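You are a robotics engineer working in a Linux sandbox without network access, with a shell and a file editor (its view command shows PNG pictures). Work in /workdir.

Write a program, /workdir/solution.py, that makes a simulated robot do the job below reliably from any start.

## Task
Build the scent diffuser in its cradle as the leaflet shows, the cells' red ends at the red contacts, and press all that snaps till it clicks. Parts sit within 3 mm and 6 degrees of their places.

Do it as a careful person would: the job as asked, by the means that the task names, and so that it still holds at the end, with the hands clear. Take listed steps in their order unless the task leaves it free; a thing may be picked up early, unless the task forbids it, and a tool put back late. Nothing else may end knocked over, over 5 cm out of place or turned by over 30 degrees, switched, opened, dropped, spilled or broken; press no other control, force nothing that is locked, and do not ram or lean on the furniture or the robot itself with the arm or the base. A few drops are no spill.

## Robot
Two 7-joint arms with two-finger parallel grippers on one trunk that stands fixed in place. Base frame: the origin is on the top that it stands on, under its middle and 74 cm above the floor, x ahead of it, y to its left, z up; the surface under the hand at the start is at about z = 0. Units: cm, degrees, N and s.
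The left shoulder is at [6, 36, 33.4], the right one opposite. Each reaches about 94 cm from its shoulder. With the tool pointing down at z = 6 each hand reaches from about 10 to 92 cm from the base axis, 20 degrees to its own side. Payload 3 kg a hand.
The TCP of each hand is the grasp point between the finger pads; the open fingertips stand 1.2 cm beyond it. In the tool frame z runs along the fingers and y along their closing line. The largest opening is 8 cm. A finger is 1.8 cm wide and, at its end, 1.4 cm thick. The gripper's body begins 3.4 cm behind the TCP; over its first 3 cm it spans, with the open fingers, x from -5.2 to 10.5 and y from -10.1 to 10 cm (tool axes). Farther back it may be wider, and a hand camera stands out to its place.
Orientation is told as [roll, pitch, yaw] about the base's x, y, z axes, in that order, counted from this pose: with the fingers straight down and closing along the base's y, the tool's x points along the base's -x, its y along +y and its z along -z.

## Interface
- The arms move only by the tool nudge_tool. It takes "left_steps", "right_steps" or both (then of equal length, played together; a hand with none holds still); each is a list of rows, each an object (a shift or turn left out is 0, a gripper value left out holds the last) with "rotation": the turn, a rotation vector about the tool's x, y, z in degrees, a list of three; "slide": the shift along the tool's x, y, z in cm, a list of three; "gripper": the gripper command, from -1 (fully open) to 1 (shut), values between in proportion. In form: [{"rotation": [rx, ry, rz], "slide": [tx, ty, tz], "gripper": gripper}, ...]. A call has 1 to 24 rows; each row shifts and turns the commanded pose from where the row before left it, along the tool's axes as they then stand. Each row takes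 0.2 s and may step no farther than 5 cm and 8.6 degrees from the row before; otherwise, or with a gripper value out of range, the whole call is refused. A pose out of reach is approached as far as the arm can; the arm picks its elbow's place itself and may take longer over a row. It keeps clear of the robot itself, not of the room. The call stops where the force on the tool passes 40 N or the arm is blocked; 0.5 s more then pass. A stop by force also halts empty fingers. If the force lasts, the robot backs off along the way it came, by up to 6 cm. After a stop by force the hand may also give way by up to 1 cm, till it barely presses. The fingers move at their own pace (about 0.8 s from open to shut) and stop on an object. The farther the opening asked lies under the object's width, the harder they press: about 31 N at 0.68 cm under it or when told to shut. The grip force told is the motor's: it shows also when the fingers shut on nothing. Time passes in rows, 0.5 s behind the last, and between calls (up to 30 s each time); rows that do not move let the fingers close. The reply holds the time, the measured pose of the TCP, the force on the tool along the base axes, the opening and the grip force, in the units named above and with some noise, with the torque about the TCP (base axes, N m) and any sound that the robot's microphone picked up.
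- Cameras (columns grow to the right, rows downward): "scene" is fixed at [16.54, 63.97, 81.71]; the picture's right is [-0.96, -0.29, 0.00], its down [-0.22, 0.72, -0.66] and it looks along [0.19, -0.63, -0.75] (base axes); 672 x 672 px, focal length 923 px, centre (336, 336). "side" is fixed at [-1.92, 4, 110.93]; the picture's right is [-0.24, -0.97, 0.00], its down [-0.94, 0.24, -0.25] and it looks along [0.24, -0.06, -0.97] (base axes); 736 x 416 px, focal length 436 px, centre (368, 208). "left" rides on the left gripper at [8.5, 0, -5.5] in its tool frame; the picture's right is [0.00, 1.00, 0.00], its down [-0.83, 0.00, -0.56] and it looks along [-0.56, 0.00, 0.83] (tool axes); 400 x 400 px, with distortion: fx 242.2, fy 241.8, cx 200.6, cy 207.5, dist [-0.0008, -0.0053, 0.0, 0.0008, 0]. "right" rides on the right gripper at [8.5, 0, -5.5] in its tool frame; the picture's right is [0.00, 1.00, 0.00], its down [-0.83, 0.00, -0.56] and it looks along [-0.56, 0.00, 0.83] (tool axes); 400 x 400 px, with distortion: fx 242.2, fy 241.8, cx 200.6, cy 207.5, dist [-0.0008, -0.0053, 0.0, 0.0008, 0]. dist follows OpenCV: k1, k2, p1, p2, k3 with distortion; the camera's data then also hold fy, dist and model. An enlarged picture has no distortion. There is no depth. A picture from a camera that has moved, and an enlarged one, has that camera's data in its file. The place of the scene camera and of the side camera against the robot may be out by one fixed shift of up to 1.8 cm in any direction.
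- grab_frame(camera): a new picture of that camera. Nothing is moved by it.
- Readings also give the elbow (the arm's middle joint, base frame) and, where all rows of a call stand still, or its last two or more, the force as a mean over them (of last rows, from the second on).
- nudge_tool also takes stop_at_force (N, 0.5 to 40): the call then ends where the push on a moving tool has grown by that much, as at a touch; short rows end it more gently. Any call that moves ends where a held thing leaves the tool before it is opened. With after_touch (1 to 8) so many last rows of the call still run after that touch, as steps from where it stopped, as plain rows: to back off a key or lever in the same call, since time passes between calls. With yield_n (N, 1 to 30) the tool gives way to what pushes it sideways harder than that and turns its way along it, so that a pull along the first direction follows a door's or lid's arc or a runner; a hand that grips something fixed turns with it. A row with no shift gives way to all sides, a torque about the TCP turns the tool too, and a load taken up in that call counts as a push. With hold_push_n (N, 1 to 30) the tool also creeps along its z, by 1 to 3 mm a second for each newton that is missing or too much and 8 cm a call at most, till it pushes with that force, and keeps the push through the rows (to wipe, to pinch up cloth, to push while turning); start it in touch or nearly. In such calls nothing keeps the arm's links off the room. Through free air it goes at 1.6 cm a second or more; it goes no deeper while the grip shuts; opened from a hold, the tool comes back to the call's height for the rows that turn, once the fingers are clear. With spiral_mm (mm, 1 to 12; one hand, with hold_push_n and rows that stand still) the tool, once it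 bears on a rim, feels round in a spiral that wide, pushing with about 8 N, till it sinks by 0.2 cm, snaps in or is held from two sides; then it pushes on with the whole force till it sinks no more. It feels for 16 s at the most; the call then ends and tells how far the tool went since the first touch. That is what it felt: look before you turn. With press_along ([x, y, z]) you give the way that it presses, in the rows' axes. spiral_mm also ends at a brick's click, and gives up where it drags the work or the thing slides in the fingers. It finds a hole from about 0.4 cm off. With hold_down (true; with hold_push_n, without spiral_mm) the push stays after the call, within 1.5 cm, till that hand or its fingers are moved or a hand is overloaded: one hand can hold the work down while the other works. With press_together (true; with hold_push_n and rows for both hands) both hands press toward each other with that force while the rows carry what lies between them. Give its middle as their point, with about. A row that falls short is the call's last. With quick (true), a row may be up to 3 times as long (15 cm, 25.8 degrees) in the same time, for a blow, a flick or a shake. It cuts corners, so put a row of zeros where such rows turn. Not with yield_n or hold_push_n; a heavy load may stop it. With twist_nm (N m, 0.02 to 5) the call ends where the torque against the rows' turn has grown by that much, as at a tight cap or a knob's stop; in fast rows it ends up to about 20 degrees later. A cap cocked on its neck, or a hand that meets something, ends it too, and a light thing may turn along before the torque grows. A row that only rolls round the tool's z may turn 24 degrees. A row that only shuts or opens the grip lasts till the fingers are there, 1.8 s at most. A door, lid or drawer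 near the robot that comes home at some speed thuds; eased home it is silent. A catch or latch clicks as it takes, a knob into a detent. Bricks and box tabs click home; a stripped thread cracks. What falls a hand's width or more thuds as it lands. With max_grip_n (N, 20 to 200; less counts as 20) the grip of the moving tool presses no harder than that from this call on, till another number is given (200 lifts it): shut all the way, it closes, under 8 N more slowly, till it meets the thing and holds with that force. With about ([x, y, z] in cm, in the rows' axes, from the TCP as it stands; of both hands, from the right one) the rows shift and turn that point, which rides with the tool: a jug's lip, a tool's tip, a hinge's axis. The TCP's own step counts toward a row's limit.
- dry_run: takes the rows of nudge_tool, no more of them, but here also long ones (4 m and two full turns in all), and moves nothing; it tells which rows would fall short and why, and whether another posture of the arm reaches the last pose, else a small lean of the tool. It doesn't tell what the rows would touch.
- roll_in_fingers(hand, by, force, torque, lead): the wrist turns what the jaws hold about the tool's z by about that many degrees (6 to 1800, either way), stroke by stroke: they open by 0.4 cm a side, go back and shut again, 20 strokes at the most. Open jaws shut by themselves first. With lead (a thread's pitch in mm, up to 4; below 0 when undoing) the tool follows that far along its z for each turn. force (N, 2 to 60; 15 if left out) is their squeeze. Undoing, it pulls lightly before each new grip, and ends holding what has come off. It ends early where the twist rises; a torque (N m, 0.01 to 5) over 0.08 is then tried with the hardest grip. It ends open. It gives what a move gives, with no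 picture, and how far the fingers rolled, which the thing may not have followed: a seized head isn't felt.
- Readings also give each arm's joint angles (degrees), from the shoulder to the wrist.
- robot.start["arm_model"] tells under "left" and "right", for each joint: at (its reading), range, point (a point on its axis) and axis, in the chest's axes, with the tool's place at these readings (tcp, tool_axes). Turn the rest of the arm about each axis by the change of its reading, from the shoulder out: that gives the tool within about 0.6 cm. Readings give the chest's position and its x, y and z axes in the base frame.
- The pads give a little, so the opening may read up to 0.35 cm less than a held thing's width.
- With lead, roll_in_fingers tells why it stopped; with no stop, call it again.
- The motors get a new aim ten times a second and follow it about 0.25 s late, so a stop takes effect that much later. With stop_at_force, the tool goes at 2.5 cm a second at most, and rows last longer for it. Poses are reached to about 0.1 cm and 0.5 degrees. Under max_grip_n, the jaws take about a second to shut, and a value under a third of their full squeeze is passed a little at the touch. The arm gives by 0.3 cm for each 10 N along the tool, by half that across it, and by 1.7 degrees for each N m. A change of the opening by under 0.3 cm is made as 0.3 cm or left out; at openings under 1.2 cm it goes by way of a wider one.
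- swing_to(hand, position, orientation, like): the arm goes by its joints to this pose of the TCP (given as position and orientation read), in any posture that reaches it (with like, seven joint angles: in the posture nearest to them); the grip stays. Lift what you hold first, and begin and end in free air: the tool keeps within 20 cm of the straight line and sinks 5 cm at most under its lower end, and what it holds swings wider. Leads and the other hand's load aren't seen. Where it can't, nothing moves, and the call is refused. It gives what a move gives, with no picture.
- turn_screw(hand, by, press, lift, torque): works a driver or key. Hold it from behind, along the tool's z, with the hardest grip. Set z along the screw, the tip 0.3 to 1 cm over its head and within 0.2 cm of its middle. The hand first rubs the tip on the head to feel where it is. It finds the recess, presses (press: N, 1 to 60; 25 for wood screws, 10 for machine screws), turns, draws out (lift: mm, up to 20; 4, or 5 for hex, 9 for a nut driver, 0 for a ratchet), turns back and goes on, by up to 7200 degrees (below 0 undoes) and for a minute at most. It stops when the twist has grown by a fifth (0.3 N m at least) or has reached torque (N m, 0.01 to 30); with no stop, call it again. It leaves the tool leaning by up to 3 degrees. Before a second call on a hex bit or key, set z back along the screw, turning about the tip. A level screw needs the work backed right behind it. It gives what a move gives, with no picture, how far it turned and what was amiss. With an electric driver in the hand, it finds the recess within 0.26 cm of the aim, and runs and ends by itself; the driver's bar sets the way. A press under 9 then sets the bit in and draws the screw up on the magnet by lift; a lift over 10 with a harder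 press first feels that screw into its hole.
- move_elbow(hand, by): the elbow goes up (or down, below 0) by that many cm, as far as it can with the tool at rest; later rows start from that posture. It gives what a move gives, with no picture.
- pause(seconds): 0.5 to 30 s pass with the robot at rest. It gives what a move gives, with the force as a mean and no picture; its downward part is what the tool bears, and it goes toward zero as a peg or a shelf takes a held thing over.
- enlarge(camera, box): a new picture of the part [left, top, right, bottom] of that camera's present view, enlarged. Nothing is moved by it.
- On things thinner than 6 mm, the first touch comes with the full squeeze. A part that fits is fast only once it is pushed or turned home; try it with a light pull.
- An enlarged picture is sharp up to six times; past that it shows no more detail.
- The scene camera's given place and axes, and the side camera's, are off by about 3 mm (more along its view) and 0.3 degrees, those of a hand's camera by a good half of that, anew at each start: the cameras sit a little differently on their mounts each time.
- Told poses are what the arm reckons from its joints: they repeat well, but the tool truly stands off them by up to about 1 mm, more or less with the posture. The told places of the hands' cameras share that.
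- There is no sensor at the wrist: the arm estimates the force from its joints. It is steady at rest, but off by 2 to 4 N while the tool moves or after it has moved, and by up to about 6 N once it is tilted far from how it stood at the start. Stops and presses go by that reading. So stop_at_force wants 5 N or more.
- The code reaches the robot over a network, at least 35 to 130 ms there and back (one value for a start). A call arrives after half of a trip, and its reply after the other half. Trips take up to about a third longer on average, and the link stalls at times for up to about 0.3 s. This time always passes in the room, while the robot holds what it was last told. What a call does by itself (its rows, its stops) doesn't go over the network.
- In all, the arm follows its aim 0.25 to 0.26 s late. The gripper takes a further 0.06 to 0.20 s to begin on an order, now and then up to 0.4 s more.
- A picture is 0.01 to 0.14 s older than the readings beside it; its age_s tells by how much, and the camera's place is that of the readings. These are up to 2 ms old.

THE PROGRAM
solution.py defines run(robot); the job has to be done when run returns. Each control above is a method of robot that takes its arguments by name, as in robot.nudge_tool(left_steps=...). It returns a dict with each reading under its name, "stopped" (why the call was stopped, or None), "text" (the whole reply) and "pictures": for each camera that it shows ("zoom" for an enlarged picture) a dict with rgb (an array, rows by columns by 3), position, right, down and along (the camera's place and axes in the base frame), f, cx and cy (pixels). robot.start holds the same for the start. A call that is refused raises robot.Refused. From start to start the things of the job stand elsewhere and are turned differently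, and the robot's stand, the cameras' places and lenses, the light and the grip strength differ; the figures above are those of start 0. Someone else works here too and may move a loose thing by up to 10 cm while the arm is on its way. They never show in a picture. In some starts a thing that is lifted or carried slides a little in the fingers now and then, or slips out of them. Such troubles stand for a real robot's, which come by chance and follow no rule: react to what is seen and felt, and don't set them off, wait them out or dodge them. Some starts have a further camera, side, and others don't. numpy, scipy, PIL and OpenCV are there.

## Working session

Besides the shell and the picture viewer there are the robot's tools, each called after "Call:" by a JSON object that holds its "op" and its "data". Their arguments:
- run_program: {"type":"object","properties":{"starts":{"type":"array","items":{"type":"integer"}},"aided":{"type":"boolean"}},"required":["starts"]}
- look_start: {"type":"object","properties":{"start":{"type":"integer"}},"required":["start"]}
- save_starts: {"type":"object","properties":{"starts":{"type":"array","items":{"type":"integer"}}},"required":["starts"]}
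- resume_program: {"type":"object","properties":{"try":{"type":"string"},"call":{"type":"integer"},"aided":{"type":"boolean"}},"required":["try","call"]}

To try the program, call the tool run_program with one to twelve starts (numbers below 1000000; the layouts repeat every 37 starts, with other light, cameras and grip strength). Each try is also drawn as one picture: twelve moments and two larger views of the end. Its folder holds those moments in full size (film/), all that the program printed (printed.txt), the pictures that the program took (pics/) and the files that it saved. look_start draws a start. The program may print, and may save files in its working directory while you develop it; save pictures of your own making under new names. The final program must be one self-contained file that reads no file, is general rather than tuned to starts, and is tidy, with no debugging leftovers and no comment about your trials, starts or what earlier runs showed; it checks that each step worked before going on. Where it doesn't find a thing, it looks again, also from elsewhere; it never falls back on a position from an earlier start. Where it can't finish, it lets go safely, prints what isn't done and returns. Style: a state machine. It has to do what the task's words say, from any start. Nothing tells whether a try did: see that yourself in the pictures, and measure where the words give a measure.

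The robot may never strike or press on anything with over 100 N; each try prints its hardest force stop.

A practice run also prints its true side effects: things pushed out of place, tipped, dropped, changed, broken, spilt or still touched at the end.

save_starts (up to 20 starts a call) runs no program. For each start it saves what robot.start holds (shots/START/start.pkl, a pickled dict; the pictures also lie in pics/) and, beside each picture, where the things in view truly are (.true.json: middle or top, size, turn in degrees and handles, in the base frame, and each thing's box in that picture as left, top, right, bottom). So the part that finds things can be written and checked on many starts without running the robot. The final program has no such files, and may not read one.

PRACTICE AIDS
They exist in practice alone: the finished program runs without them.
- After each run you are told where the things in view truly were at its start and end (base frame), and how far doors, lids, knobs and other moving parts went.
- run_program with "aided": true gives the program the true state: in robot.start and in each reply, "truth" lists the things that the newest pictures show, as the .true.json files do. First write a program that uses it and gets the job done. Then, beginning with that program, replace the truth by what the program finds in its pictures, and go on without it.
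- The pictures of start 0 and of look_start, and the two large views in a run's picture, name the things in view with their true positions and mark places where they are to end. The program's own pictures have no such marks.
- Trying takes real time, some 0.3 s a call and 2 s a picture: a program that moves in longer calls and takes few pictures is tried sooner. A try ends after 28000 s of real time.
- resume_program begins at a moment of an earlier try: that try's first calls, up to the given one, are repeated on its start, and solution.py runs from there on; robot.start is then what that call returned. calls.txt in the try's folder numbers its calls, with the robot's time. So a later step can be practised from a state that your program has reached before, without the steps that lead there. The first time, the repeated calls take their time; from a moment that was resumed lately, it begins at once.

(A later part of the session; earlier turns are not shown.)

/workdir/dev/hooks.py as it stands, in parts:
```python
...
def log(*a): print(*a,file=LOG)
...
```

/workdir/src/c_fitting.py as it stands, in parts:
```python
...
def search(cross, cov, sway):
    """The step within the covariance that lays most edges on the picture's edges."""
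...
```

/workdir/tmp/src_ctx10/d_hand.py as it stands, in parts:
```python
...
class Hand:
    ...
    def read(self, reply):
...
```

```bash
cd /workdir && cat dev/hooks.py dev/dig.py dev/t_plan.py; ls runs | tail -30
```

```text
# development instrumentation, appended to the sources
import time,pickle,sys,os
np.set_printoptions(precision=2,suppress=True,linewidth=220)
LOG=open('log.txt','w',buffering=1); G={'n':0,'shot':0,'t':0,'quiet':0}
def log(*a): print(*a,file=LOG)
def draw(pic,bodies,blockers):
    im=np.clip(pic.rgb[:,:,::-1]*1.3,0,255).astype(np.uint8).copy()
    for sh,po in bodies:
        u=pic.project(visible_edges(sh,po,pic.eye,blockers)[0])[0]
        for q in u[pic.shows(u)]: cv2.circle(im,(int(q[0]*16),int(q[1]*16)),12,(0,255,255),-1,cv2.LINE_AA,4)
    return im
def pack(p): return dict(rgb=cv2.imencode('.png',p.rgb)[1],f=p.f,cx=p.centre[0]+.5,cy=p.centre[1]+.5,pose=p.pose,tool=p.hand[1],side='',opening=2*abs(p.hand[0].boxes[0][:,1]).min())
TN={'diffuser chassis':'chassis','small fan':'fan','battery cell':'cell','diffuser cover':'cover','scented tube bundle':'tube bundle'}
SEEN={}
def tr(t): return f"{np.array(t['centre'])} y{t.get('yaw')} t{t.get('tilt')}"
def watch(r,call):
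    b=G.get('b'); T=r.get('truth')
    if not T or not b: return
    h=b.hand; names={}
    for t in T: names.setdefault(TN.get(t['name'],t['name']),[]).append(t)
    G['truth']=names; mine=None
    if h and h.side+'_position' in r: h.read(r)
    if h and b.todo and b.held is not None and b.step.kind.name in names:
        mine=min(names[b.step.kind.name],key=lambda t:np.linalg.norm(t['centre']-h.pose[:3,3]))
        loc=carry(inverse(h.pose),mine['centre'])
        if call=='nudge_tool':
            if G.get('loc') is not None and np.linalg.norm(loc-G['loc'])>.24: log(f"     ~ slid #{G['n']} t{G['t']:.1f} (held {G['t']-G['t0']:.1f}s) {G['state']} {G['loc']} -> {loc} {tr(mine)} w{h.opening} tcp{h.pose[:3,3]}"); G['loc']=loc
            if G.get('loc') is None: G['loc']=loc; G['t0']=G['t']
    elif b.held is None: G['loc']=None
    for n,ts in names.items():
        if n in('stock box','wedge cap','parts tray') or n not in [s.kind.name for s in LEAFLET]+['diffuser cradle','cradle','cell rack','leaflet']: continue
        old=SEEN.setdefault(n,[])
        for t in ts:
            if 'centre' not in t: continue
            c=np.array(t['centre']); full=len(old)>=(2 if n in('cell','fan retainer') else 1)
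            d=[np.linalg.norm(c-o['centre']) for o in old]
            if not full and min(d,default=9)>1: old.append(t); continue
            k=int(np.argmin(d))
            if t is mine: k=int(np.argmin([np.linalg.norm(h.pose[:3,3]-o['centre'])-99*o.get('mine',0) for o in old])); old[k]=dict(t,mine=1)
            elif old[k].get('mine'): old[k]=t
            elif d[k]>.45: log(f"     ~ moved #{G['n']} {G['state']} {n} {tr(old[k])} -> {tr(t)}"); old[k]=t
def told(b,name,at):
    ts=G.get('truth',{}).get(name)
    if not ts: return ''
    t=min(ts,key=lambda t:np.linalg.norm(t['centre']-at))
    return f"{carry(inverse(b.bench.work),t['centre'])} y{wrapped(t['yaw']-heading(b.bench.work[:3,0])):.0f} t{t['tilt']}"
def dump(b):
    B=b.bench; L=lambda ts:[(t.kind.name,t.pose) for t in ts]; R=B.room
    pickle.dump(dict(todo=len(b.todo),trials=B.sleeve_trials,work=B.work,loose=L(B.loose),fixtures=L(B.fixtures),built=L(B.built),room=(R.grid.pose,R.grid.cell,R.grid.size,R.bare,R.points.astype(np.float32)),hand=b.hand and b.hand.side,
        hands=[{k:v for k,v in vars(h).items() if k not in('robot','reply')} for h in b.hands],start={k:START[k] for k in('chest position','arm_model')}),open(f"state_{G['n']}.pkl",'wb'))
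def restore(robot,path):
    D=min((pickle.load(open('/workdir/'+p.replace('/workdir/',''),'rb')) for p in path.split(',')),key=lambda D:sum(np.linalg.norm(h['pose'][:3,3]-robot.start[h['side']+'_position']) for h in D['hands'])); K={k.name:k for k in globals().values() if isinstance(k,Kind)}; L=lambda ts:[Thing(K[n],p) for n,p in ts]
    r=Rec(robot); r.start=dict(robot.pause(seconds=.5),**D['start'],pictures={h['side']:h['lens'] for h in D['hands']}); START.update(D['start']); b=Builder(r); B=b.bench
    for h,d in zip(b.hands,D['hands']): vars(h).update(d); h.read(r.start); b.hand=h if h.side==D['hand'] else b.hand
    b.todo=b.todo[17-D['todo']:]; B.work,B.loose,B.fixtures,B.built=D['work'],L(D['loose']),L(D['fixtures']),L(D['built'])
    B.sleeve_trials=D.get('trials',[]); R=B.room=Room.__new__(Room); R.grid=Grid.__new__(Grid); R.grid.pose,R.grid.cell,R.grid.size,R.bare,R.points=D['room']; B.first_room=R
    return b
START={}
class Rec:
    def __init__(s,robot): s._r=robot; s.start=robot.start; s.Refused=robot.Refused
    def __getattr__(s,k):
        f=getattr(s._r,k)
        def g(**a):
            G['n']+=1; r=f(**a); G['t']=r.get('time_s',G['t'])
            extra={k:v for k,v in r.items() if not(k.startswith(('left_','right_','chest','left ','right ')) or k in('text','pictures','truth','time_s','stopped','stops so far','hardest press of base, trunk or arm so far','taken','elbow','head pan, tilt') or 'times; it has' in k or k.startswith('stopped in'))}
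            if k=='dry_run':
                if 'fall short' in r['text']: log('     dry',len(list(a.values())[0]),r['text'].split('short: ')[1].split('; no clear')[0][:120])
            elif r['stopped'] or extra or 'hold_push_n' in a:
                b=G.get('b'); h=b and b.hand; ex=''
                if h and k=='nudge_tool':
                    h.read(r); ex=f"F{np.array(r[h.side+'_wrist_force'])} w{h.opening}"
                    if b.seat is not None and b.held is not None and G['state']=='insert': ex+=f" off{(h.pose@b.held)[:3,3]-b.seat[:3,3]}"
                    elif G['state']=='press': ex+=f" z{h.pose[2,3]-b.seat[2,3]:.2f}"
                st=(r['stopped'] or '').split(';')[0].replace('the force on the tool changed by as much as was asked','touch').replace('stopped in ','')
                log('     #',G['n'],'push %g'%a['hold_push_n'] if 'hold_push_n' in a else '',st[:120],str(extra)[:200] if extra else '',ex)
            if G.get('trace') and G['b'].hand and k in('nudge_tool','move_elbow','swing_to'): s_=G['b'].hand.side; log('       >',G['n'],k[:5],sys._getframe(3).f_code.co_name,np.array(r[s_+'_position']),np.array(r[s_+'_orientation']).round().astype(int),np.array(r[s_+'_joint angles']).round().astype(int))
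            watch(r,k)
            return r
        return g
_fit=fit_shape
def fit_shape(shape,pose,cov,pictures,blockers=()):
    F=_fit(shape,pose,cov,pictures,blockers)
    F.args=(shape,pose,cov,pictures,blockers)
    fr=sys._getframe(1)
    if fr.f_code.co_name!='<genexpr>' and fr.f_code.co_name!='fit_propped': report(F,fr.f_code.co_name)
    return F
_best=best_fit
def best_fit(fits,lead=0.0):
    fits=list(fits); F=_best(fits,lead); who=sys._getframe(1).f_code.co_name
    if who not in('fit_resting','<genexpr>'): report(F,who,f" #{[f is F for f in fits].index(True)} of {np.array([f.support for f in fits])}" if F is not fits[0] or F.support<.45 else '')
    return F
def report(F,who,more=''):
    shape,pose,cov,pictures,blockers=F.args
    if G['state'] not in('survey',):
        G['shot']+=1; b=G['b']; tag=f"{G['shot']:03d}_{b.step.kind.name.split()[-1] if b.todo else 'end'}_{G['state']}_{who.split('_')[-1].strip('<>')}"
        d=step_between(pose,F.pose)
        if 'held' in who: d=(d.reshape(2,3)@b.hand.pose[:3,:3]).ravel()
        log(f"    {tag} s{F.support:.2f} n{F.count} p{len(pictures)} d{d}{more}")
        if pictures:
            ims=[draw(p,[(shape,F.pose)],blockers) for p in pictures]; c=min(3,len(ims)); ims+=[0*ims[0]]*(-len(ims)%c)
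            cv2.imwrite(f'f{tag}.jpg',np.vstack([np.hstack(ims[i:i+c]) for i in range(0,len(ims),c)]))
            pickle.dump((pose,cov,F.pose,F.support,[pack(p) for p in pictures],[(getattr(sh,'name',None),po) for sh,po in blockers],[(t.kind.name,t.pose) for t in b.bench.built]),open(f'f{tag}.pkl','wb'))
_find=Finder.find
def find(self,kinds,*more):
    t0=time.process_time(); found=_find(self,kinds,*more); k=len([f for f in os.listdir('.') if f.startswith('survey')])
    pickle.dump([[pack(p) for p in self.pictures[i:i+4]] for i in range(0,len(self.pictures),4)],open('survey.pkl' if not k else f'survey{k}.pkl','wb'))
    pickle.dump([(t.kind.name,t.pose) for t in found],open(f'found{k}.pkl','wb'))
    log(f'  found {len(found)}/{len(kinds)} in {time.process_time()-t0:.0f}s',' '.join(f"{t.kind.name.split()[-1]}({t.pose[0,3]:.0f},{t.pose[1,3]:.0f}){t.rating:.2f}" for t in found))
    return found
Finder.find=find
def run(robot):
    START.update(robot.start); b=G['b']=restore(robot,RESUME) if RESUME else Builder(Rec(robot)); state=b.plan if RESUME else b.prepare; t0=time.time(); last=None
    if 'patch' in globals(): state=patch(b) or state
    while state:
        G['state']=state.__name__
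        if b.todo and b.todo[0] is not last: last=b.todo[0]; log(f'== step {17-len(b.todo)} {last.kind.name} call {G["n"]} t {G["t"]:.0f} real {time.time()-t0:.0f}')
        try:
            name=state.__name__; kn=b.step.kind.name
            if name=='plan': dump(b)
            state=state()
            if name in('check','set_down'): log('    TRUE',kn,told(b,kn,b.hand.pose[:3,3]),'clicked' if b.hand.clicked else '')
            if name=='plan' and state==b.approach: p=b.pickup; T=p.tool(); log(f'  plan {b.step.kind.name.split()[-1]} {p.hand.side} cost {p.cost:.1f} at {T[:3,3]} yaw {tool_yaw(T):.0f} lean {angle_between(T[:3,2],-UP):.0f} final {p.grip.final} call {G["n"]}')
            if name=='try_on': log('    TRIAL',np.round(b.bench.sleeve_trials,3).tolist(),told(b,'clear sleeve',b.hand.pose[:3,3]))
            if name=='carry': d=b.destination; log(f'  carry cost {d.cost:.1f}','seat' if d.seat else f'stage {d.pose[:3,3]}',b.hand.reply[b.hand.side+'_joint angles'])
        except Exception as m:
            if not isinstance(m,(Mishap,robot.Refused)): import traceback; log('  !! CRASH',traceback.format_exc())
            log(f'  !! {G["state"]}: {m} call {G["n"]} t {G["t"]:.0f}',b.hand and (b.hand.pose[:3,3],b.hand.opening,b.hand.reply[b.hand.side+'_joint angles'])); 
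            state=b.after(m)
    log(f'END todo {len(b.todo)} call {G["n"]} t {G["t"]:.0f} real {time.time()-t0:.0f}')
    import resource; log('cpu',time.process_time(),'MB',resource.getrusage(0).ru_maxrss//1024)
import sys,re,glob
def dig(d,width=190):
    L=open(d+'/log.txt').read().split('\n'); step=''; out=[]; last=None; n=0
    for i,l in enumerate(L):
        if l.startswith('=='): step=' '.join(l.split()[2:-6])
        keep=l.lstrip().startswith(('!!','~','END','cpu'))
        if l.lstrip().startswith('!!'):
            l=re.sub(r'\(array\((\[.*?\])\), (\S+), (\[.*\])\)',lambda m:re.sub(r'\s+','',m[1])+' w'+m[2],l)
            prev=L[i-1].strip()
            if prev.startswith('dry'): l+=' | '+re.sub(r'.*\(row \d+: the arm would ','',prev)[:60]
            elif re.match(r'\d\d\d_',prev): l+=' | '+prev[:26]+' '+' '.join(prev.split()[1:3])
        if l.lstrip().startswith('~') and (('cell' in step and (' insert ' in l or ' press ' in l)) or ('set_down' in l and ' w7.' in l) or ('pad' in step and ' insert ' in l)) or l.startswith('cpu'): keep=False
        if 'stock box' in l or 'wedge cap' in l: keep=False
        if ('passed' in l and 'force' in l) or 'blocked' in l: keep=True
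        if 'TRIAL' in l or 'leant' in l: keep=True
        if 'TRUE' in l and 'clicked' not in l and step.split()[-1] not in('chassis','fan','board','pad','bundle') and 'check' in L[i-1]: keep=True; l+=' NOCLICK'
        if 'TRUE clear' in l and 'check' in L[i-1]: keep=True
        if keep:
            key=re.sub(r'[-\d.]+','',l)[:40]
            if key==last: n+=1
            else: n=0
            last=key
            if n<2: out.append((step.split()[0]+step.split()[-1][:4]+' '+re.sub(r'\s+',' ',l.strip()))[:width])
            elif n==2: out.append('   ...')
    print('#####',d); print('\n'.join(out if len(out)<26 else out[:20]+['  ......']+out[-5:]))
for a in sys.argv[1:]:
    for d in sorted(glob.glob(f'/workdir/runs/{a}*')): dig(d)
from t_room import *
def sim(s,make=bench_of):
    b=make(s); at=None; out=[]; t0=time.time(); worst=0
    for main in LEAFLET:
        txt=''; odd=False
        for k in range(9):
            step=TRIAL if main.kind is SLEEVE and b.sleeve_needs_trial() else main
            p=Planner(b,HANDS,step).best_pickup(at)
            if p is None: txt+='NONE'; odd=True; b.loose.remove(b.all_of(main.kind)[0]); d=Destination(0,np.eye(4),True); break
            at=p.hand; b.loose.remove(p.thing); d=Planner(b,HANDS,step).destination(p.hand,p.grip,p.thing.pose[:3,3]); lean=angle_between(p.tool()[:3,2],-UP)
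            txt+=('T' if step is TRIAL else '')+f'{p.hand.side[0]}{p.cost:.0f}'+(f'/{lean:.0f}d' if lean>3 else '')+(f'n{p.nudge.aside},{p.nudge.skew},{p.nudge.lift}' if p.nudge.cost() else '')+(f'>{d.cost:.0f}' if d.seat else f'~,')
            odd|=p.cost>4 or p.nudge.cost()>0 or d.seat and d.cost>4
            if d.seat and step is TRIAL: b.loose.append(p.thing); b.note_trial(.11*len(b.sleeve_trials)); txt+=','; continue
            if d.seat: break
            b.loose.append(Thing(step.kind,d.pose))
        else: txt+='LOOP'; odd=True; d=Destination(0,np.eye(4),True); b.loose.remove(b.all_of(main.kind)[0])
        b.built.append(Thing(main.kind,flat(*main.seat)@d.pose))
        if odd or (main.kind is SLEEVE and k>5): out.append(main.kind.name.split()[-1][:4]+':'+txt)
    return f'{s} ({b.work[0,3]:.0f},{b.work[1,3]:.0f}) {time.time()-t0:.0f}s '+' '.join(out)
if __name__=='__main__':
    from multiprocessing import Pool
    cv2.setNumThreads(1)
    with Pool(2) as P: print('\n'.join(P.map(sim,[int(a) for a in sys.argv[1:]] or STARTS,1)))
036_start77
037_start77
038_start77
039_start82
039_start83
039_start84
039_start85
039_start87
039_start88
039_start89
039_start90
039_start91
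039_start92
039_start95
039_start96
040_start88
041_start88
042_start88
043_start103
043_start106
043_start107
043_start108
043_start109
043_start110
043_start82
043_start83
043_start85
043_start88
043_start96
043_start97
```

```bash
cd /workdir && for d in runs/0{33,39,43}_start*; do echo "$d: $(grep -i -h 'hardest\|force stop' $d/printed.txt $d/*.txt 2>/dev/null | head -1 | cut -c1-150)"; sed -n '/== step 0 /,/== step 1 /p' $d/log.txt | grep -E '^\s+# |carry cost|plan chassis|TRUE' | cut -c1-200; done 2>/dev/null | head -150; ls runs/043_start88 | grep -v '^f[0-9]' | head -50
```

```text
runs/033_start100: 
  plan chassis left cost 3.7 at [ 17.24 -17.64   1.55] yaw -33 lean 16 final True call 51
  carry cost 3.0 seat [34.8, 62.0, 41.1, 70.1, -36.6, 46.7, -13.4]
     # 104 push 10   F[ 0.8 -1.5  6.8] w5.73 off[-0.04 -0.13  0.03]
    TRUE chassis [ 0.04 -0.09  1.6 ] y-0 t0 
runs/033_start101: 
     # 3   {'head pan, tilt': [-1.9, 60.5]} 
     # 4   {'head pan, tilt': [-1.9, 60.5]} 
     # 7   {'head pan, tilt': [-1.9, 60.5]} 
     # 8   {'head pan, tilt': [-1.9, 60.5]} 
     # 9   {'head pan, tilt': [-1.9, 60.5]} 
     # 10   {'head pan, tilt': [-1.9, 60.5]} 
     # 15   {'head pan, tilt': [-1.9, 60.5]} 
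     # 20   {'head pan, tilt': [-1.9, 60.5]} 
     # 25   {'head pan, tilt': [-1.9, 60.5]} 
     # 30   {'head pan, tilt': [-1.9, 60.5]} 
     # 31   {'head pan, tilt': [-1.9, 60.5]} 
     # 36   {'head pan, tilt': [-1.9, 60.5]} 
     # 41   {'head pan, tilt': [-1.9, 60.5]} 
     # 46   {'head pan, tilt': [-1.9, 60.5]} 
     # 51   {'head pan, tilt': [-1.9, 60.5]} 
  plan chassis left cost 1.3 at [37.23 38.48  1.35] yaw -155 lean 0 final False call 51
     # 52   {'head pan, tilt': [-1.9, 60.5]} 
     # 54   {'head pan, tilt': [-1.9, 60.5]} F[-0.6  1.   0.3] w8.01
     # 55   {'head pan, tilt': [-1.9, 60.5]} F[1.  1.1 1.1] w8.01
     # 56   {'head pan, tilt': [-1.9, 60.5]} F[ 1.1  1.  -0.2] w8.01
     # 57   {'head pan, tilt': [-1.9, 60.5]} F[1.  2.6 0.9] w8.01
     # 62   {'head pan, tilt': [-1.9, 60.5]} F[0.8 2.9 0.9] w6.49
     # 63   {'head pan, tilt': [-1.9, 60.5]} F[ 2.3 -0.1  0.7] w6.49
     # 64   {'head pan, tilt': [-1.9, 60.5]} F[1.9 1.5 0.8] w6.49
     # 65   {'head pan, tilt': [-1.9, 60.5]} F[0.6 0.1 1.3] w6.49
     # 66   {'head pan, tilt': [-1.9, 60.5]} F[0.2 1.2 0.2] w6.49
     # 67   {'head pan, tilt': [-1.9, 60.5]} F[ 1.5  0.8 -0.5] w6.49
     # 68   {'head pan, tilt': [-1.9, 60.5]} F[ 0.1  1.3 -0.1] w6.49
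     # 69   {'head pan, tilt': [-1.9, 60.5]} F[ 0.4  1.5 -0.2] w6.49
     # 70   {'head pan, tilt': [-1.9, 60.5]} F[-0.5  0.8  1.3] w6.49
     # 71   {'head pan, tilt': [-1.9, 60.5]} F[0.9 0.3 0.4] w6.49
     # 72   {'head pan, tilt': [-1.9, 60.5]} F[1.  0.5 0.5] w5.73
     # 73   {'head pan, tilt': [-1.9, 60.5]} 
     # 74   {'head pan, tilt': [-1.9, 60.5]} F[-1.1  0.9 -1.8] w5.73
  carry cost 6.0 stage [51. 42.  0.] [7.6, 13.0, -2.1, 166.8, 35.5, 0.8, -184.8]
     # 79   {'head pan, tilt': [-1.9, 60.5]} 
     # 81   {'head pan, tilt': [-1.9, 60.5]} F[ 0.2  0.4 -2.5] w5.73
     # 82   {'head pan, tilt': [-1.9, 60.5]} F[-0.6  0.5 -1.5] w5.73
     # 83   {'head pan, tilt': [-1.9, 60.5]} F[-0.4  1.4 -0.1] w5.73
     # 88   {'head pan, tilt': [-1.9, 60.5]} F[ 1.6  0.8 -0.2] w5.73
     # 89   {'head pan, tilt': [-1.9, 60.5]} F[ 0.5  0.  -1.9] w5.73
     # 90   {'head pan, tilt': [-1.9, 60.5]} F[ 1.6  1.6 -1.1] w5.73
     # 91   {'head pan, tilt': [-1.9, 60.5]} F[ 1.4  0.  -1.7] w5.73
     # 92  row 5 (left hand): touch {'head pan, tilt': [-1.9, 60.5]} F[-0.8  0.6 -0.5] w5.73
     # 93   {'head pan, tilt': [-1.9, 60.5]} F[-0.7  1.  -1.4] w7.84
     # 94   {'head pan, tilt': [-1.9, 60.5]} F[0.4 1.1 0. ] w7.84
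     # 95   {'head pan, tilt': [-1.9, 60.5]} F[0.  1.  0.2] w7.84
    TRUE chassis [-42.96  26.38   1.  ] y-10 t0 
  plan chassis left cost 0.1 at [51.09 42.49  1.35] yaw -100 lean 0 final True call 95
     # 96   {'head pan, tilt': [-1.9, 60.5]} 
     # 98   {'head pan, tilt': [-1.9, 60.5]} F[-0.6  2.2 -0.2] w7.84
     # 99   {'head pan, tilt': [-1.9, 60.5]} F[ 0.7 -0.7  0.1] w7.84
     # 100   {'head pan, tilt': [-1.9, 60.5]} F[1.9 1.  0.5] w7.84
     # 105   {'head pan, tilt': [-1.9, 60.5]} F[ 1.4  0.9 -0.5] w6.53
     # 106   {'head pan, tilt': [-1.9, 60.5]} F[0.1 1.2 0.8] w6.53
     # 107   {'head pan, tilt': [-1.9, 60.5]} F[1.2 0.4 0.8] w6.53
     # 108   {'head pan, tilt': [-1.9, 60.5]} F[1.5 0.2 0.6] w6.53
     # 109   {'head pan, tilt': [-1.9, 60.5]} F[1.4 0.1 0.8] w6.53
     # 110   {'head pan, tilt': [-1.9, 60.5]} F[-0.4  1.3  0.3] w5.73
     # 111   {'head pan, tilt': [-1.9, 60.5]} 
     # 112   {'head pan, tilt': [-1.9, 60.5]} F[0.7 0.  0.5] w5.73
     # 117   {'head pan, tilt': [-1.9, 60.5]} 
     # 119   {'head pan, tilt': [-1.9, 60.5]} F[ 1.9  1.9 -1.1] w5.73
     # 120   {'head pan, tilt': [-1.9, 60.5]} F[ 2.2  0.3 -0.3] w5.73
     # 121   {'head pan, tilt': [-1.9, 60.5]} F[0.1 0.8 0.3] w5.73
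     # 122   {'head pan, tilt': [-1.9, 60.5]} F[ 0.9  1.5 -1.7] w5.73
  carry cost 0.2 seat [53.7, 14.3, -1.9, 144.2, 1.3, 21.6, -38.5]
     # 133   {'head pan, tilt': [-1.9, 60.5]} F[ 1.3  0.1 -0.9] w5.73
     # 134   {'head pan, tilt': [-1.9, 60.5]} F[ 0.7  1.  -2.7] w5.73
     # 135   {'head pan, tilt': [-1.9, 60.5]} F[ 1.8  0.7 -1.5] w5.73
     # 136   {'head pan, tilt': [-1.9, 60.5]} F[ 1.  -0.6 -0.1] w5.73
     # 137   {'head pan, tilt': [-1.9, 60.5]} F[ 2.4  0.8 -0.3] w5.73
     # 142   {'head pan, tilt': [-1.9, 60.5]} F[ 0.9 -0.3  0.1] w5.73
     # 143   {'head pan, tilt': [-1.9, 60.5]} F[ 1.4  0.6 -0.1] w5.73
     # 144   {'head pan, tilt': [-1.9, 60.5]} F[-0.1  0.5  0.2] w5.73
     # 145   {'head pan, tilt': [-1.9, 60.5]} F[0.1 1.2 0. ] w5.73
     # 146  row 8 (left hand): touch {'head pan, tilt': [-1.9, 60.5]} F[0.6 1.5 0.1] w5.73 off[ 0.   -0.03  0.14]
     # 147 push 10  {'head pan, tilt': [-1.9, 60.5]} F[-2.   3.1 11.7] w5.73 off[ 0.02 -0.09  0.11]
     # 148   {'head pan, tilt': [-1.9, 60.5]} F[0.1 3.9 6.7] w6.53 off[ 0.02 -0.05  0.07]
     # 149   {'head pan, tilt': [-1.9, 60.5]} F[ 1.3  0.4 -0.4] w6.53
     # 150   {'head pan, tilt': [-1.9, 60.5]} F[ 1.1  0.4 -0.5] w8.01
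    TRUE chassis [-0.05 -0.06  1.6 ] y-0 t0 
runs/033_start105: 
  plan chassis right cost 1.4 at [27.71 34.44  1.55] yaw -254 lean 16 final True call 51
  carry cost 1.8 seat [21.8, 29.0, 26.5, 128.4, -4.1, 13.8, -41.9]
     # 105 push 10   F[-0.1 -2.   8.9] w5.73 off[-0.03  0.08  0.05]
    TRUE chassis [ 0.05 -0.15  1.6 ] y0 t0 
runs/033_start116: 
  plan chassis left cost 0.1 at [ 29.81 -10.75   1.35] yaw -91 lean 0 final True call 51
  carry cost 2.1 seat [55.2, 66.6, 20.2, 56.7, -21.0, 59.6, -15.5]
     # 104 push 10   F[ 2.9  4.1 10.2] w5.73 off[-0.01 -0.06 -0.01]
    TRUE chassis [-0.06 -0.02  1.6 ] y0 t0 
runs/033_start65: 
runs/033_start74: 
  plan chassis left cost 1.0 at [15.78 13.45  1.55] yaw -242 lean 16 final True call 51
  carry cost 1.9 seat [58.2, 24.8, -7.2, 130.5, 48.0, 17.5, -83.4]
     # 105  row 8 (left hand): touch  F[-0.5  1.2  0.4] w5.74 off[-0.   -0.02  0.01]
     # 106 push 10   F[-1.3 -3.6  2.3] w5.74 off[-0.   -0.02 -0.01]
    TRUE chassis [-0.14 -0.02  1.6 ] y-0 t0 
runs/033_start75: 
  plan chassis right cost 0.9 at [ 17.67 -15.07   1.64] yaw 15 lean 30 final True call 51
  carry cost 2.7 seat [-25.5, -2.7, -1.4, 159.0, 38.7, 45.1, 30.1]
     # 101  row 8 (right hand): touch  F[ 0.2 -0.9  0.8] w5.74 off[-0.02 -0.08  0.09]
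     # 102 push 10   F[-3.7 -1.6 13.1] w5.74 off[-0.01 -0.08  0.08]
    TRUE chassis [0.04 0.06 1.6 ] y-0 t0 
runs/033_start77: 
  plan chassis left cost 0.3 at [ 25.57 -16.38   1.46] yaw -148 lean 8 final False call 51
  carry cost 9.4 stage [ 52.5 -10.    0. ] [46.1, 34.5, 20.6, 124.3, -8.9, 22.3, -75.6]
     # 89  row 5 (left hand): touch  F[0.7 0.4 2.3] w5.72
    TRUE chassis [-35.9   23.04   1.  ] y90 t0 
  plan chassis right cost 0.4 at [ 52.  -10.    1.6] yaw 0 lean 22 final True call 92
  carry cost 3.1 seat [-27.4, -1.1, 5.2, 161.4, 37.1, 34.5, 34.3]
     # 153 push 10   F[-2.1  0.1  9.2] w5.72 off[-0.05 -0.04 -0.04]
    TRUE chassis [ 0.   -0.06  1.6 ] y-0 t0 
runs/033_start78: 
  plan chassis right cost 1.9 at [15.61 14.64  1.35] yaw -211 lean 0 final True call 51
  carry cost 0.3 seat [24.7, 13.8, 15.7, 146.2, -8.8, 20.7, -42.0]
     # 103  row 8 (right hand): touch  F[-1.   0.4  1.4] w5.73 off[-0.02  0.04  0.06]
     # 104 push 10   F[-5.5 -0.3  9.7] w5.73 off[-0.02  0.04  0.05]
    TRUE chassis [ 0.1 -0.1  1.6] y0 t0 
runs/039_start82: 
  plan chassis right cost 1.1 at [16.62 19.1   1.6 ] yaw -184 lean 22 final False call 51
  carry cost 6.9 stage [ 59.5 -30.5   0. ] [44.4, 38.9, 30.2, 119.6, 5.2, 32.0, -110.5]
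     # 91  row 5 (right hand): touch  F[-0.6  1.4  0.4] w5.73
    TRUE chassis [44.78 29.74  1.  ] y-30 t0 
  plan chassis right cost 0.0 at [ 59.75 -30.07   1.35] yaw 60 lean 0 final True call 94
  carry cost 0.3 seat [60.6, 33.6, -4.2, 113.8, 4.0, 33.1, -36.0]
     # 151 push 10   F[-1.8 -3.9 12.1] w5.73 off[-0.03  0.09  0.02]
    TRUE chassis [ 0.03 -0.09  1.6 ] y-0 t0 
runs/039_start83: 
  plan chassis right cost 1.6 at [18.22 22.22  1.64] yaw 15 lean 30 final False call 51
  carry cost 6.9 stage [49. 30.  0.] [35.0, 53.2, 41.1, 102.0, -10.6, 52.8, 61.2]
     # 91  row 5 (right hand): touch  F[0.2 0.1 1.2] w5.74
    TRUE chassis [-35.93  19.5    1.  ] y110 t0 
  plan chassis left cost 0.1 at [48.53 29.83  1.35] yaw 20 lean 0 final True call 94
  carry cost 0.2 seat [11.7, 33.2, 36.0, 127.5, -39.2, 30.7, -11.9]
     # 149  row 8 (left hand): touch  F[ 0.1 -0.6  1.3] w5.74 off[ 0.02 -0.    0.05]
     # 150 push 10   F[ 0.8 -1.4  2.7] w5.74 off[ 0.02 -0.07  0.02]
    TRUE chassis [-0.02 -0.05  1.6 ] y-0 t0 
runs/039_start84: 
  plan chassis left cost 0.5 at [19.14  5.56  1.35] yaw -55 lean 0 final True call 51
  carry cost 0.7 seat [37.8, 52.2, 28.5, 88.6, -30.9, 47.3, -11.6]
     # 101  row 8 (left hand): touch  F[ 0.  -0.7  1.6] w5.74 off[-0.01 -0.09  0.08]
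     # 102 push 10   F[ 0.   1.5 10.6] w5.74 off[-0.02 -0.11  0.07]
calls.txt
film
film.png
found0.pkl
found1.pkl
log.txt
pics
printed.txt
solution.py
state_1042.pkl
state_1085.pkl
state_112.pkl
state_1162.pkl
state_1246.pkl
state_1313.pkl
state_171.pkl
state_233.pkl
state_281.pkl
state_339.pkl
state_395.pkl
state_456.pkl
state_51.pkl
state_526.pkl
state_594.pkl
state_651.pkl
state_698.pkl
state_748.pkl
state_804.pkl
state_864.pkl
state_908.pkl
state_968.pkl
survey.pkl
survey1.pkl
```

```bash
cd /workdir/dev && timeout 500 python t_plan.py 107 110 88 2>&1 | tail
```

```text
107 (30,-6) 26s 
110 (29,-26) 20s 
88 (30,-6) 21s 
```

```bash
cd /workdir && for d in runs/043_start88 runs/039_start88; do sed -n '/== step 0 /,/== step 1 /p' $d/log.txt | cut -c1-220; done; tail -25 runs/042_start88/log.txt | cut -c1-220; cat runs/043_start88/printed.txt | tail -5; sed -n 1,60p src/b_shapes.py
```

```text
== step 0 chassis call 0 t 0 real 0
    001_chassis_prepare_calibrate s0.86 n182 p2 d[ 0.15 -0.03 -0.01  0.07  0.01 -0.04]
    002_chassis_prepare_calibrate s0.85 n182 p2 d[ 0.03  0.07  0.09  0.07  0.04 -0.02]
  found 19/19 in 45s hatch(37,16)0.56 retainer(36,29)0.45 retainer(45,1)0.44 cap(39,-33)0.41 cover(33,-29)0.39 cap(23,-1)0.38 cap(29,-47)0.34 cradle(30,-6)0.33 sleeve(51,-33)0.32 knob(30,17)0.31 pad(58,-38)0.31 rack(49,9
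  plan chassis right cost 0.9 at [18.44 20.54  1.67] yaw -255 lean 16 final True call 51
    003_chassis_approach_at s0.53 n1495 p4 d[ 0.05  0.3   0.05  0.03 -0.   -0.04]
    004_chassis_carry_genexpr s0.47 n957 p4 d[ 0.02  0.01 -0.02  0.05 -0.11 -0.15]
    005_chassis_carry_genexpr s0.47 n958 p4 d[ 0.02  0.01 -0.02  0.06 -0.13 -0.16]
    006_chassis_carry_genexpr s0.26 n865 p4 d[ 0.15 -0.48  0.92  0.04  0.01 -0.12] #0 of [0.26]
    007_chassis_carry_genexpr s0.20 n1217 p4 d[ 0.08 -0.13  0.42  5.06  1.08 -0.03] #0 of [0.2]
    008_chassis_carry_held s0.47 n957 p4 d[-0.   -0.02  0.02  0.16 -0.02  0.11]
  carry cost 2.1 seat [21.2, 20.7, 20.0, 144.3, 40.0, 7.7, -89.5]
    009_chassis_align_genexpr s0.47 n955 p4 d[-0.04  0.    0.03  0.    0.   -0.01]
    010_chassis_align_genexpr s0.47 n956 p4 d[-0.04  0.    0.03  0.    0.   -0.01]
    011_chassis_align_genexpr s0.30 n856 p4 d[-0.03 -0.32  1.05 -0.42  0.34  0.07] #0 of [0.3]
    012_chassis_align_genexpr s0.17 n1180 p4 d[ 0.01  0.27 -0.08 -0.99  0.21 -0.81] #0 of [0.17]
    013_chassis_align_held s0.47 n955 p4 d[-0.01  0.04 -0.02 -0.   -0.    0.02]
    014_chassis_align_work s0.59 n399 p5 d[-0.01  0.15 -0.05 -0.03  0.03 -0.03]
    015_chassis_align_genexpr s0.47 n957 p4 d[ 0.    0.04  0.01 -0.    0.04 -0.05]
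    016_chassis_align_genexpr s0.47 n959 p4 d[ 0.    0.04  0.01 -0.    0.04 -0.05]
    017_chassis_align_genexpr s0.32 n920 p4 d[ 0.02 -0.04  0.92 -0.94 -0.21  0.07] #0 of [0.32]
    018_chassis_align_genexpr s0.18 n1165 p4 d[ 0.04  0.15  0.05 -1.01  0.7  -2.37] #0 of [0.18]
    019_chassis_align_held s0.47 n957 p4 d[-0.04 -0.   -0.   -0.02  0.    0.06]
     # 105  row 8 (right hand): the force on the tool passed its limit at 40 N (the readings are from after the stop)  F[-0.2 -0.8 -0.4] w5.69 off[-0.03 -0.01  0.11]
    020_chassis_check_seat s0.52 n1318 p4 d[-0.01 -0.02  0.07  0.1  -0.03 -0.01]
    TRUE chassis [ 0.08 -0.06  1.6 ] y0 t0 
== step 1 fan call 112 t 119 real 380
== step 0 chassis call 0 t 0 real 0
    001_chassis_prepare_calibrate s0.86 n182 p2 d[ 0.15 -0.03 -0.01  0.07  0.01 -0.04]
    002_chassis_prepare_calibrate s0.85 n182 p2 d[ 0.03  0.08  0.09  0.07  0.04 -0.02]
  found 19/19 in 46s hatch(37,15)0.55 retainer(45,1)0.45 retainer(36,29)0.43 cap(39,-33)0.41 cap(23,-1)0.39 cover(33,-29)0.39 cap(29,-47)0.34 cradle(30,-6)0.33 sleeve(51,-33)0.33 knob(30,17)0.30 rack(49,9)0.30 pad(58,-38
  plan chassis right cost 0.9 at [18.42 20.52  1.55] yaw -255 lean 16 final True call 51
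    003_chassis_approach_at s0.51 n1493 p4 d[ 0.08  0.29  0.04 -0.04  0.06 -0.01]
    004_chassis_carry_held s0.46 n951 p4 d[ 0.01 -0.06  0.02  0.09 -0.05  0.  ]
  carry cost 2.1 seat [19.1, 21.1, 22.0, 144.6, 38.3, 6.7, -88.6]
    005_chassis_align_held s0.43 n950 p4 d[ 0.01  0.06 -0.06 -0.5  -0.05  0.16] #0 of [0.43 0.43 0.42 0.17]
    006_chassis_align_work s0.63 n405 p4 d[-0.01  0.23 -0.05 -0.02  0.05  0.03]
    007_chassis_align_held s0.46 n948 p4 d[-0.03 -0.06  0.04  0.48  0.01 -0.1 ]
     # 102  row 8 (right hand): touch  F[-0.5 -1.2 -0.6] w5.73 off[-0.01 -0.03  0.09]
     # 103 push 10 row 6 (right hand): the force on the tool passed its limit at 86 N (the readings are from after the stop)  F[12.2  3.5 -3.1] w5.75 off[-0.07 -0.05 -0.08]
     # 104  row 1 (right hand): the force on the tool passed its limit at 92 N (the readings are from after the stop)  F[ 1.4 -3.2  5.3] w6.74 off[-0.02 -0.1  -0.08]
     ~ moved #106 insert chassis [29.4 -6.   6.1] y-90.0 t0 -> [29.5 -6.   2.2] y-90.0 t0
    008_chassis_check_check s0.52 n1298 p4 d[ 0.   -0.07  0.09  0.07 -0.02 -0.08]
    TRUE chassis [ 0.13 -0.07  1.6 ] y0 t0 
== step 1 fan call 110 t 121 real 366
left_orientation: [0.2, -0.2, 65.0]
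left_wrist_force: [0.6, 2.8, 0.0]
left_mean force: [0.64, 3.01, -0.13]
left_wrist_torque: [-0.46, -0.02, 0.0]
left_gripper_width: 8.0
left_grasp_force: 0.0
left_joint angles: [-18.9, -41.5, -34.5, 133.3, -22.4, 83.2, 21.5]
left_elbow: [-10.49, 35.3, 61.59]
right_position: [29.53, -5.41, 2.15]
right_orientation: [-0.3, -16.3, 90.1]
right_wrist_force: [0.9, -0.8, -2.5]
right_mean force: [0.08, -1.18, 1.43]
right_wrist_torque: [-0.07, 0.02, 0.05]
right_gripper_width: 5.75
right_grasp_force: 36.7
right_joint angles: [3.9, 34.5, 51.4, 155.3, 54.1, -19.1, -97.5]
right_elbow: [27.7, -28.11, 56.51]
right joints allow a turn about the tool's z of: [240.0, -230.0]
chest position: [0.0, 0.0, 33.41]
chest axes: [[1.0, 0.0, 0.0], [0.0, 1.0, 0.0], [0.0, 0.0, 1.0]]
stops so far: 3, the hardest at 81 N
stopped in row 
== step 0 chassis call 18 t 137 real 21
END todo 17 call 18 t 137 real 21
cpu 0.479314316 MB 90
The diffuser is built.

# ----------------------------------------------------------------------------
# The kit. Each part's origin is under its middle; x runs toward the fan
# ----------------------------------------------------------------------------

SIDES = (-1, 1)
TURRET_X = 5.5
LYING = turn((0, 90, 0))


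def both(half):
    return -half, half


def fivefold(shape, corners, z):
    for k in range(5):
        turned = carry(flat(yaw=72 * k), [(*corner, z) for corner in corners])
        for a, b in zip(turned, turned[1:]):
            shape.line(a, b, 0.04)


def cradle_shape():
    shape = Shape().box(both(9.55), both(3.645), (0, 0.58), posts=False)
    for a in SIDES:
        shape.box((a * 9.55, a * 11.65), both(1.18), (0, 0.35), posts=False).block((a * 10.2, a * 11.1), both(0.45), (0, 0.6))
        for x, y in [((8.82, 9.52), both(3.585)), ((5.58, 8.76), (2.936, 3.636)), ((5.58, 8.76), (-3.636, -2.936))]:
            shape.box((a * x[0], a * x[1]), y, (0.6, 1.06))
            shape.box((a * (x[0] + 0.15), a * (x[1] - 0.15)), (y[0] + 0.15, y[1] - 0.15), (1.06, 1.29), foot=False, posts=False)
    return shape


def rack_shape():
    shape = Shape().box(both(3.7), both(2.17), (0, 0.3), posts=False)
    for a, b in itertools.product(SIDES, SIDES):
        across = (b * 1.3, b * 1.9)
        shape.box((a * 1.55, a * 3.25), across, (0.3, 0.7), posts=False)
        shape.box((a * 1.25, a * 1.55), across, (0.3, 1.4), foot=False).box((a * 3.25, a * 3.55), across, (0.3, 1.4), foot=False)
    return shape


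def chassis_shape():
    shape = Shape().box(both(8.8), both(2.9), (0, 0.8)).box(both(8.493), both(2.597), (0.8, 0.92), posts=False)
    shape.box(both(8.37), both(2.475), (0.92, 1.1), foot=False, posts=False)
    for a in SIDES:
        for b in SIDES:
            shape.post(0.373, (1.1, 1.4), (TURRET_X + a * 1.6, b * 1.6)).post(0.373, (1.1, 1.9), (a * 1.6, b * 1.7))
        shape.post(0.167, (1.4, 3.0), (TURRET_X + a * 1.6, a * 1.6), 0.1).post(0.167, (1.9, 2.6), (a * 1.6, 1.7), 0.1)
        for x in (-8.283, -2.917):
            shape.box((x - 0.105, x + 0.105), (a * 0.5, a * 1.7), (1.1, 2.615))
        for x in (-7.0, -4.2):
            clip = (x - 0.29, x + 0.29)
            shape.box(clip, (a * 0.335, a * 1.865), (1.1, 1.49), posts=False)
            shape.box(clip, (a * 0.06, a * 0.335), (1.1, 2.23), foot=False).box(clip, (a * 1.865, a * 2.135), (1.1, 2.23))
    return shape


def fan_shape():
    shape = Shape(0.12).box(both(2.0), both(2.0), (0, 1.0), margin=0.35, posts=False).arc(1.7, 1.0).arc(0.72, 0.95)
    for corner in itertools.product(both(1.6), repeat=2):
        shape.arc(0.2, 1.0, corner)
```

```bash
cd /workdir && sed -n '100,106p' runs/043_start88/calls.txt | cut -c1-250; for d in runs/0[2-4]*_start*; do grep -H -B12 -E 'passed its limit' $d/log.txt 2>/dev/null | grep -E 'carry cost|passed its limit' | sed -E 's/runs\///; s/\/log.txt//; s/the force on the tool passed its limit at/LIM/; s/\(the readings.*stop\)//; s/\{.head pan[^}]*\}//' | cut -c1-170; done | head -70
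```

```text
100 108.4 s enlarge
101 110.4 s nudge_tool
102 111.2 s nudge_tool
103 112.0 s nudge_tool
104 112.8 s nudge_tool
105 115.1 s nudge_tool
106 116.6 s nudge_tool
033_start100:     # 1313  row 2 (right hand): LIM 47 N   F[-1.2 -3.3 -1.8] w7.6
033_start100:     # 1314  stopped (right hand): LIM 58 N ; the commanded pose is now the measured one'} 
033_start105-  carry cost 2.2 seat [-13.8, 13.1, 47.2, 151.0, 16.4, 12.4, -74.2]
033_start105:     # 539 push 8 row 6 (left hand): LIM 56 N  {'heard': 'snap'} F[ 0.9 -4.3 -0.4] w5.77 off[-0.18 -0.05 -0.08]
039_start88-  carry cost 2.1 seat [19.1, 21.1, 22.0, 144.6, 38.3, 6.7, -88.6]
039_start88:     # 103 push 10 row 6 (right hand): LIM 86 N   F[12.2  3.5 -3.1] w5.75 off[-0.07 -0.05 -0.08]
039_start88:     # 104  row 1 (right hand): LIM 92 N   F[ 1.4 -3.2  5.3] w6.74 off[-0.02 -0.1  -0.08]
041_start88:     # 4 push 10 row 3 (right hand): LIM 86 N   F[ 0.1 -0.4  0.3] w5.75
041_start88:push [29.57 -5.43  2.13] [ -0.5 -16.2  90.2] F [ 0.1 -0.4  0.3] T [ 0.01 -0.05 -0.03] [  3.6  35.   51.8 155.1  55.2 -19.7 -98.8] [ 28. -28.  56.] stopped in 
041_start88:     # 5 push 10 row 2 (right hand): LIM 65 N   F[ 1.   2.  -3.4] w5.73
041_start88:push [29.52 -5.44  2.05] [ -0.1 -16.2  90. ] F [ 1.   2.  -3.4] T [0.08 0.17 0.2 ] [  3.7  34.9  51.7 155.   55.5 -19.2 -98.9] [ 28. -28.  56.] stopped in row
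041_start88:     # 6 push 10 row 3 (right hand): LIM 84 N   F[0.  0.3 0.1] w5.75
041_start88:push [29.52 -5.41  2.18] [ -0.3 -16.2  90.2] F [0.  0.3 0.1] T [ 0.02 -0.09  0.06] [  3.7  34.8  51.8 155.1  55.4 -19.4 -98.7] [ 28. -28.  56.] stopped in row
041_start88:     # 7 push 10 row 1 (right hand): LIM 42 N   F[ 1.6  0.9 -0.1] w5.73
041_start88:push [29.53 -5.45  2.08] [ -0.4 -16.2  90.2] F [ 1.6  0.9 -0.1] T [ 0.31 -0.01  0.25] [  3.7  35.   51.7 155.   55.2 -19.7 -98.8] [ 28. -28.  56.] stopped in 
042_start88:     # 9  row 3 (right hand): LIM 60 N   F[ 1.5 -0.2  1.9] w5.73
042_start88:down 4 stopped in row 3 (right hand): LIM 60 N ; the commanded pose is now the measured one [29.53 -5.36  2.09] F [0.6 0.9 0.5] T [-0.18  0.04  0.07] 5.73 Non
042_start88:     # 17 push 4 row 4 (right hand): LIM 47 N   F[-1.2 -0.8 -1.4] w5.73
042_start88:push 4 [29.52 -5.44  2.14] F [-1.2 -0.8 -1.4] T [0.21 0.07 0.07] 5.73 stopped in row 4 (right hand): LIM 47 N (the readings are from
042_start88:     # 18 push 6 row 4 (right hand): LIM 81 N   F[ 0.9 -0.8 -2.5] w5.75
042_start88:push 6 [29.53 -5.41  2.15] F [ 0.9 -0.8 -2.5] T [-0.07  0.02  0.05] 5.75 stopped in row 4 (right hand): LIM 81 N (the readings are from
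043_start88-  carry cost 2.1 seat [21.2, 20.7, 20.0, 144.3, 40.0, 7.7, -89.5]
043_start88:     # 105  row 8 (right hand): LIM 40 N   F[-0.2 -0.8 -0.4] w5.69 off[-0.03 -0.01  0.11]
```

```bash
cd /workdir && cat > tmp/j6.py <<'E'
import re,glob,numpy as np
R=[]
for d in sorted(glob.glob('runs/03[3-9]_*')+glob.glob('runs/043_*')):
    try: L=open(d+'/log.txt').read().split('\n')
    except: continue
    step=lean=None;cur=None
    for l in L:
        m=re.match(r'  plan (\S+) (\S+) .* lean (\d+)',l)
        if m: step,lean=m[1],int(m[3])
        m=re.match(r'  carry cost (\S+) seat (\[.*\])',l)
        if m: cur=[d[5:],step,lean,eval(m[2]),0]; R.append(cur)
        m=re.search(r'passed its limit at (\d+)',l)
        if m and cur: cur[4]=max(cur[4],int(m[1]))
print(len(R))
R.sort(key=lambda r:r[3][5])
for r in R[:32]: print(r[0],r[1],r[2],[round(x) for x in r[3]],r[4] or '')
print([ (r[0],r[1],r[3],r[4]) for r in R[32:] if r[4]])
E
python tmp/j6.py; grep -B14 -A3 '# 1313 ' runs/033_start100/log.txt | sed -E "s/\{.head pan[^}]*\}//" | cut -c1-200
```

```text
564
039_start96 cell 16 [-17, 16, 65, 166, 37, -5, -82] 
039_start90 cup 16 [54, 15, 7, 152, -25, -3, 13] 
039_start90 hatch 16 [34, 15, 30, 155, 8, -1, -36] 
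039_start96 cell 16 [-1, 12, 55, 160, 74, 0, -111] 
039_start89 cap 16 [70, 15, -1, 148, 50, 2, -56] 
039_start96 cell 8 [6, 8, 40, 165, 14, 3, -58] 
039_start96 cell 16 [42, 23, 19, 142, 13, 3, -44] 
039_start96 cell 8 [29, 7, 23, 163, 36, 5, -74] 
039_start96 cell 16 [54, 22, 11, 140, 34, 5, -61] 
033_start77 retainer 0 [-67, 1, 31, 172, -4, 6, -151] 
033_start101 cover 16 [0, 15, 48, 152, 0, 7, -44] 
039_start88 chassis 16 [19, 21, 22, 145, 38, 7, -89] 92
033_start75 retainer 0 [-33, 1, -2, 172, -6, 7, -149] 
033_start78 cell 8 [51, 13, 9, 153, 17, 8, -47] 
043_start88 chassis 16 [21, 21, 20, 144, 40, 8, -90] 40
039_start89 fan 0 [21, 5, 22, 166, -12, 9, -35] 
033_start78 fan 0 [29, 5, 16, 166, -6, 9, -40] 
043_start106 board 0 [7, 5, 32, 168, -14, 9, 52] 
033_start105 cell 0 [34, 3, 7, 168, -1, 9, -48] 
039_start88 retainer 0 [52, 5, -2, 166, -3, 10, -67] 
039_start91 fan 0 [35, 4, 10, 166, -4, 10, -41] 
039_start88 fan 0 [40, 5, 6, 166, -2, 10, -42] 
043_start88 retainer 0 [45, 4, 4, 166, -4, 10, -67] 
039_start88 retainer 0 [31, 4, 10, 166, -5, 10, -74] 
033_start105 board 0 [42, 7, 6, 162, -5, 11, 52] 
033_start105 pad 0 [59, 7, -4, 159, 0, 11, 24] 
039_start90 retainer 0 [31, 7, 26, 163, -16, 11, -47] 
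043_start88 cap 8 [45, 14, 14, 148, -8, 11, -10] 
039_start88 cap 8 [34, 15, 23, 148, -18, 11, -1] 
043_start109 hatch 0 [41, 3, 7, 165, -3, 11, -39] 
043_start106 fan 0 [43, 7, 6, 162, -2, 11, -39] 
043_start109 chassis 16 [17, 27, 28, 135, -3, 11, -49] 
[('033_start105', 'cover', [-13.8, 13.1, 47.2, 151.0, 16.4, 12.4, -74.2], 56), ('033_start100', 'cap', [-12.4, -7.6, 6.8, 171.4, 28.4, 43.6, 13.2], 58)]
     dry 9 row 2 (row 2: the arm would meet the robot's body; short by 12.2 cm and 0.0 degrees; another posture of the arm reaches 
  !! set_down: no way to the place call 1293 t 1173 (array([ 21.19, -28.94,   2.02]), 1.76, [63.7, 16.4, -15.7, 168.5, -41.0, 40.1, -1.0])
     dry 7 row 2 (row 2: the arm would meet the robot's body; short by 4.7 cm and 0.0 degrees; another posture of the arm reaches t
     dry 7 row 2 (row 2: the arm would meet the robot's body; short by 9.7 cm and 0.0 degrees; another posture of the arm reaches t
     dry 9 row 2 (row 2: the arm would meet the robot's body; short by 7.2 cm and 0.0 degrees; another posture of the arm reaches t
     dry 9 row 2 (row 2: the arm would meet the robot's body; short by 9.7 cm and 0.0 degrees; another posture of the arm reaches t
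     dry 9 row 2 (row 2: the arm would meet the robot's body; short by 9.7 cm and 0.0 degrees; another posture of the arm reaches t
     dry 9 row 2 (row 2: the arm would meet the robot's body; short by 12.2 cm and 0.0 degrees; another posture of the arm reaches 
     dry 9 row 2 (row 2: the arm would meet the robot's body; short by 7.6 cm and 0.0 degrees; another posture of the arm reaches t
     dry 10 row 2 (row 2: the arm would meet the robot's body; short by 7.6 cm and 0.0 degrees; another posture of the arm reaches t
     dry 9 row 2 (row 2: the arm would meet the robot's body; short by 12.7 cm and 0.0 degrees; another posture of the arm reaches 
     dry 9 row 2 (row 2: the arm would meet the robot's body; short by 10.2 cm and 0.0 degrees; another posture of the arm reaches 
     dry 9 row 2 (row 2: the arm would meet the robot's body; short by 10.2 cm and 0.0 degrees; another posture of the arm reaches 
     dry 10 row 2 (row 2: the arm would meet the robot's body; short by 12.7 cm and 0.0 degrees; another posture of the arm reaches 
     # 1313  row 2 (right hand): the force on the tool passed its limit at 47 N (the readings are from after the stop)  F[-1.2 -3.3 -1.8] w7.6
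     # 1314  stopped (right hand): the force on the tool passed its limit at 58 N (the readings are from after the stop) {'stopped (right hand)': 'the force on the tool passed its limit at 58 N (the r
     ~ moved #1314 finish chassis [ 29.5 -36.    2.2] y-90.0 t0 -> [ 30.2 -36.    3.1] y-90.0 t23
     ~ moved #1314 finish fan [ 29.6 -41.5   2.6] y90.0 t0 -> [ 30.4 -41.5   3.5] y90.0 t23
```

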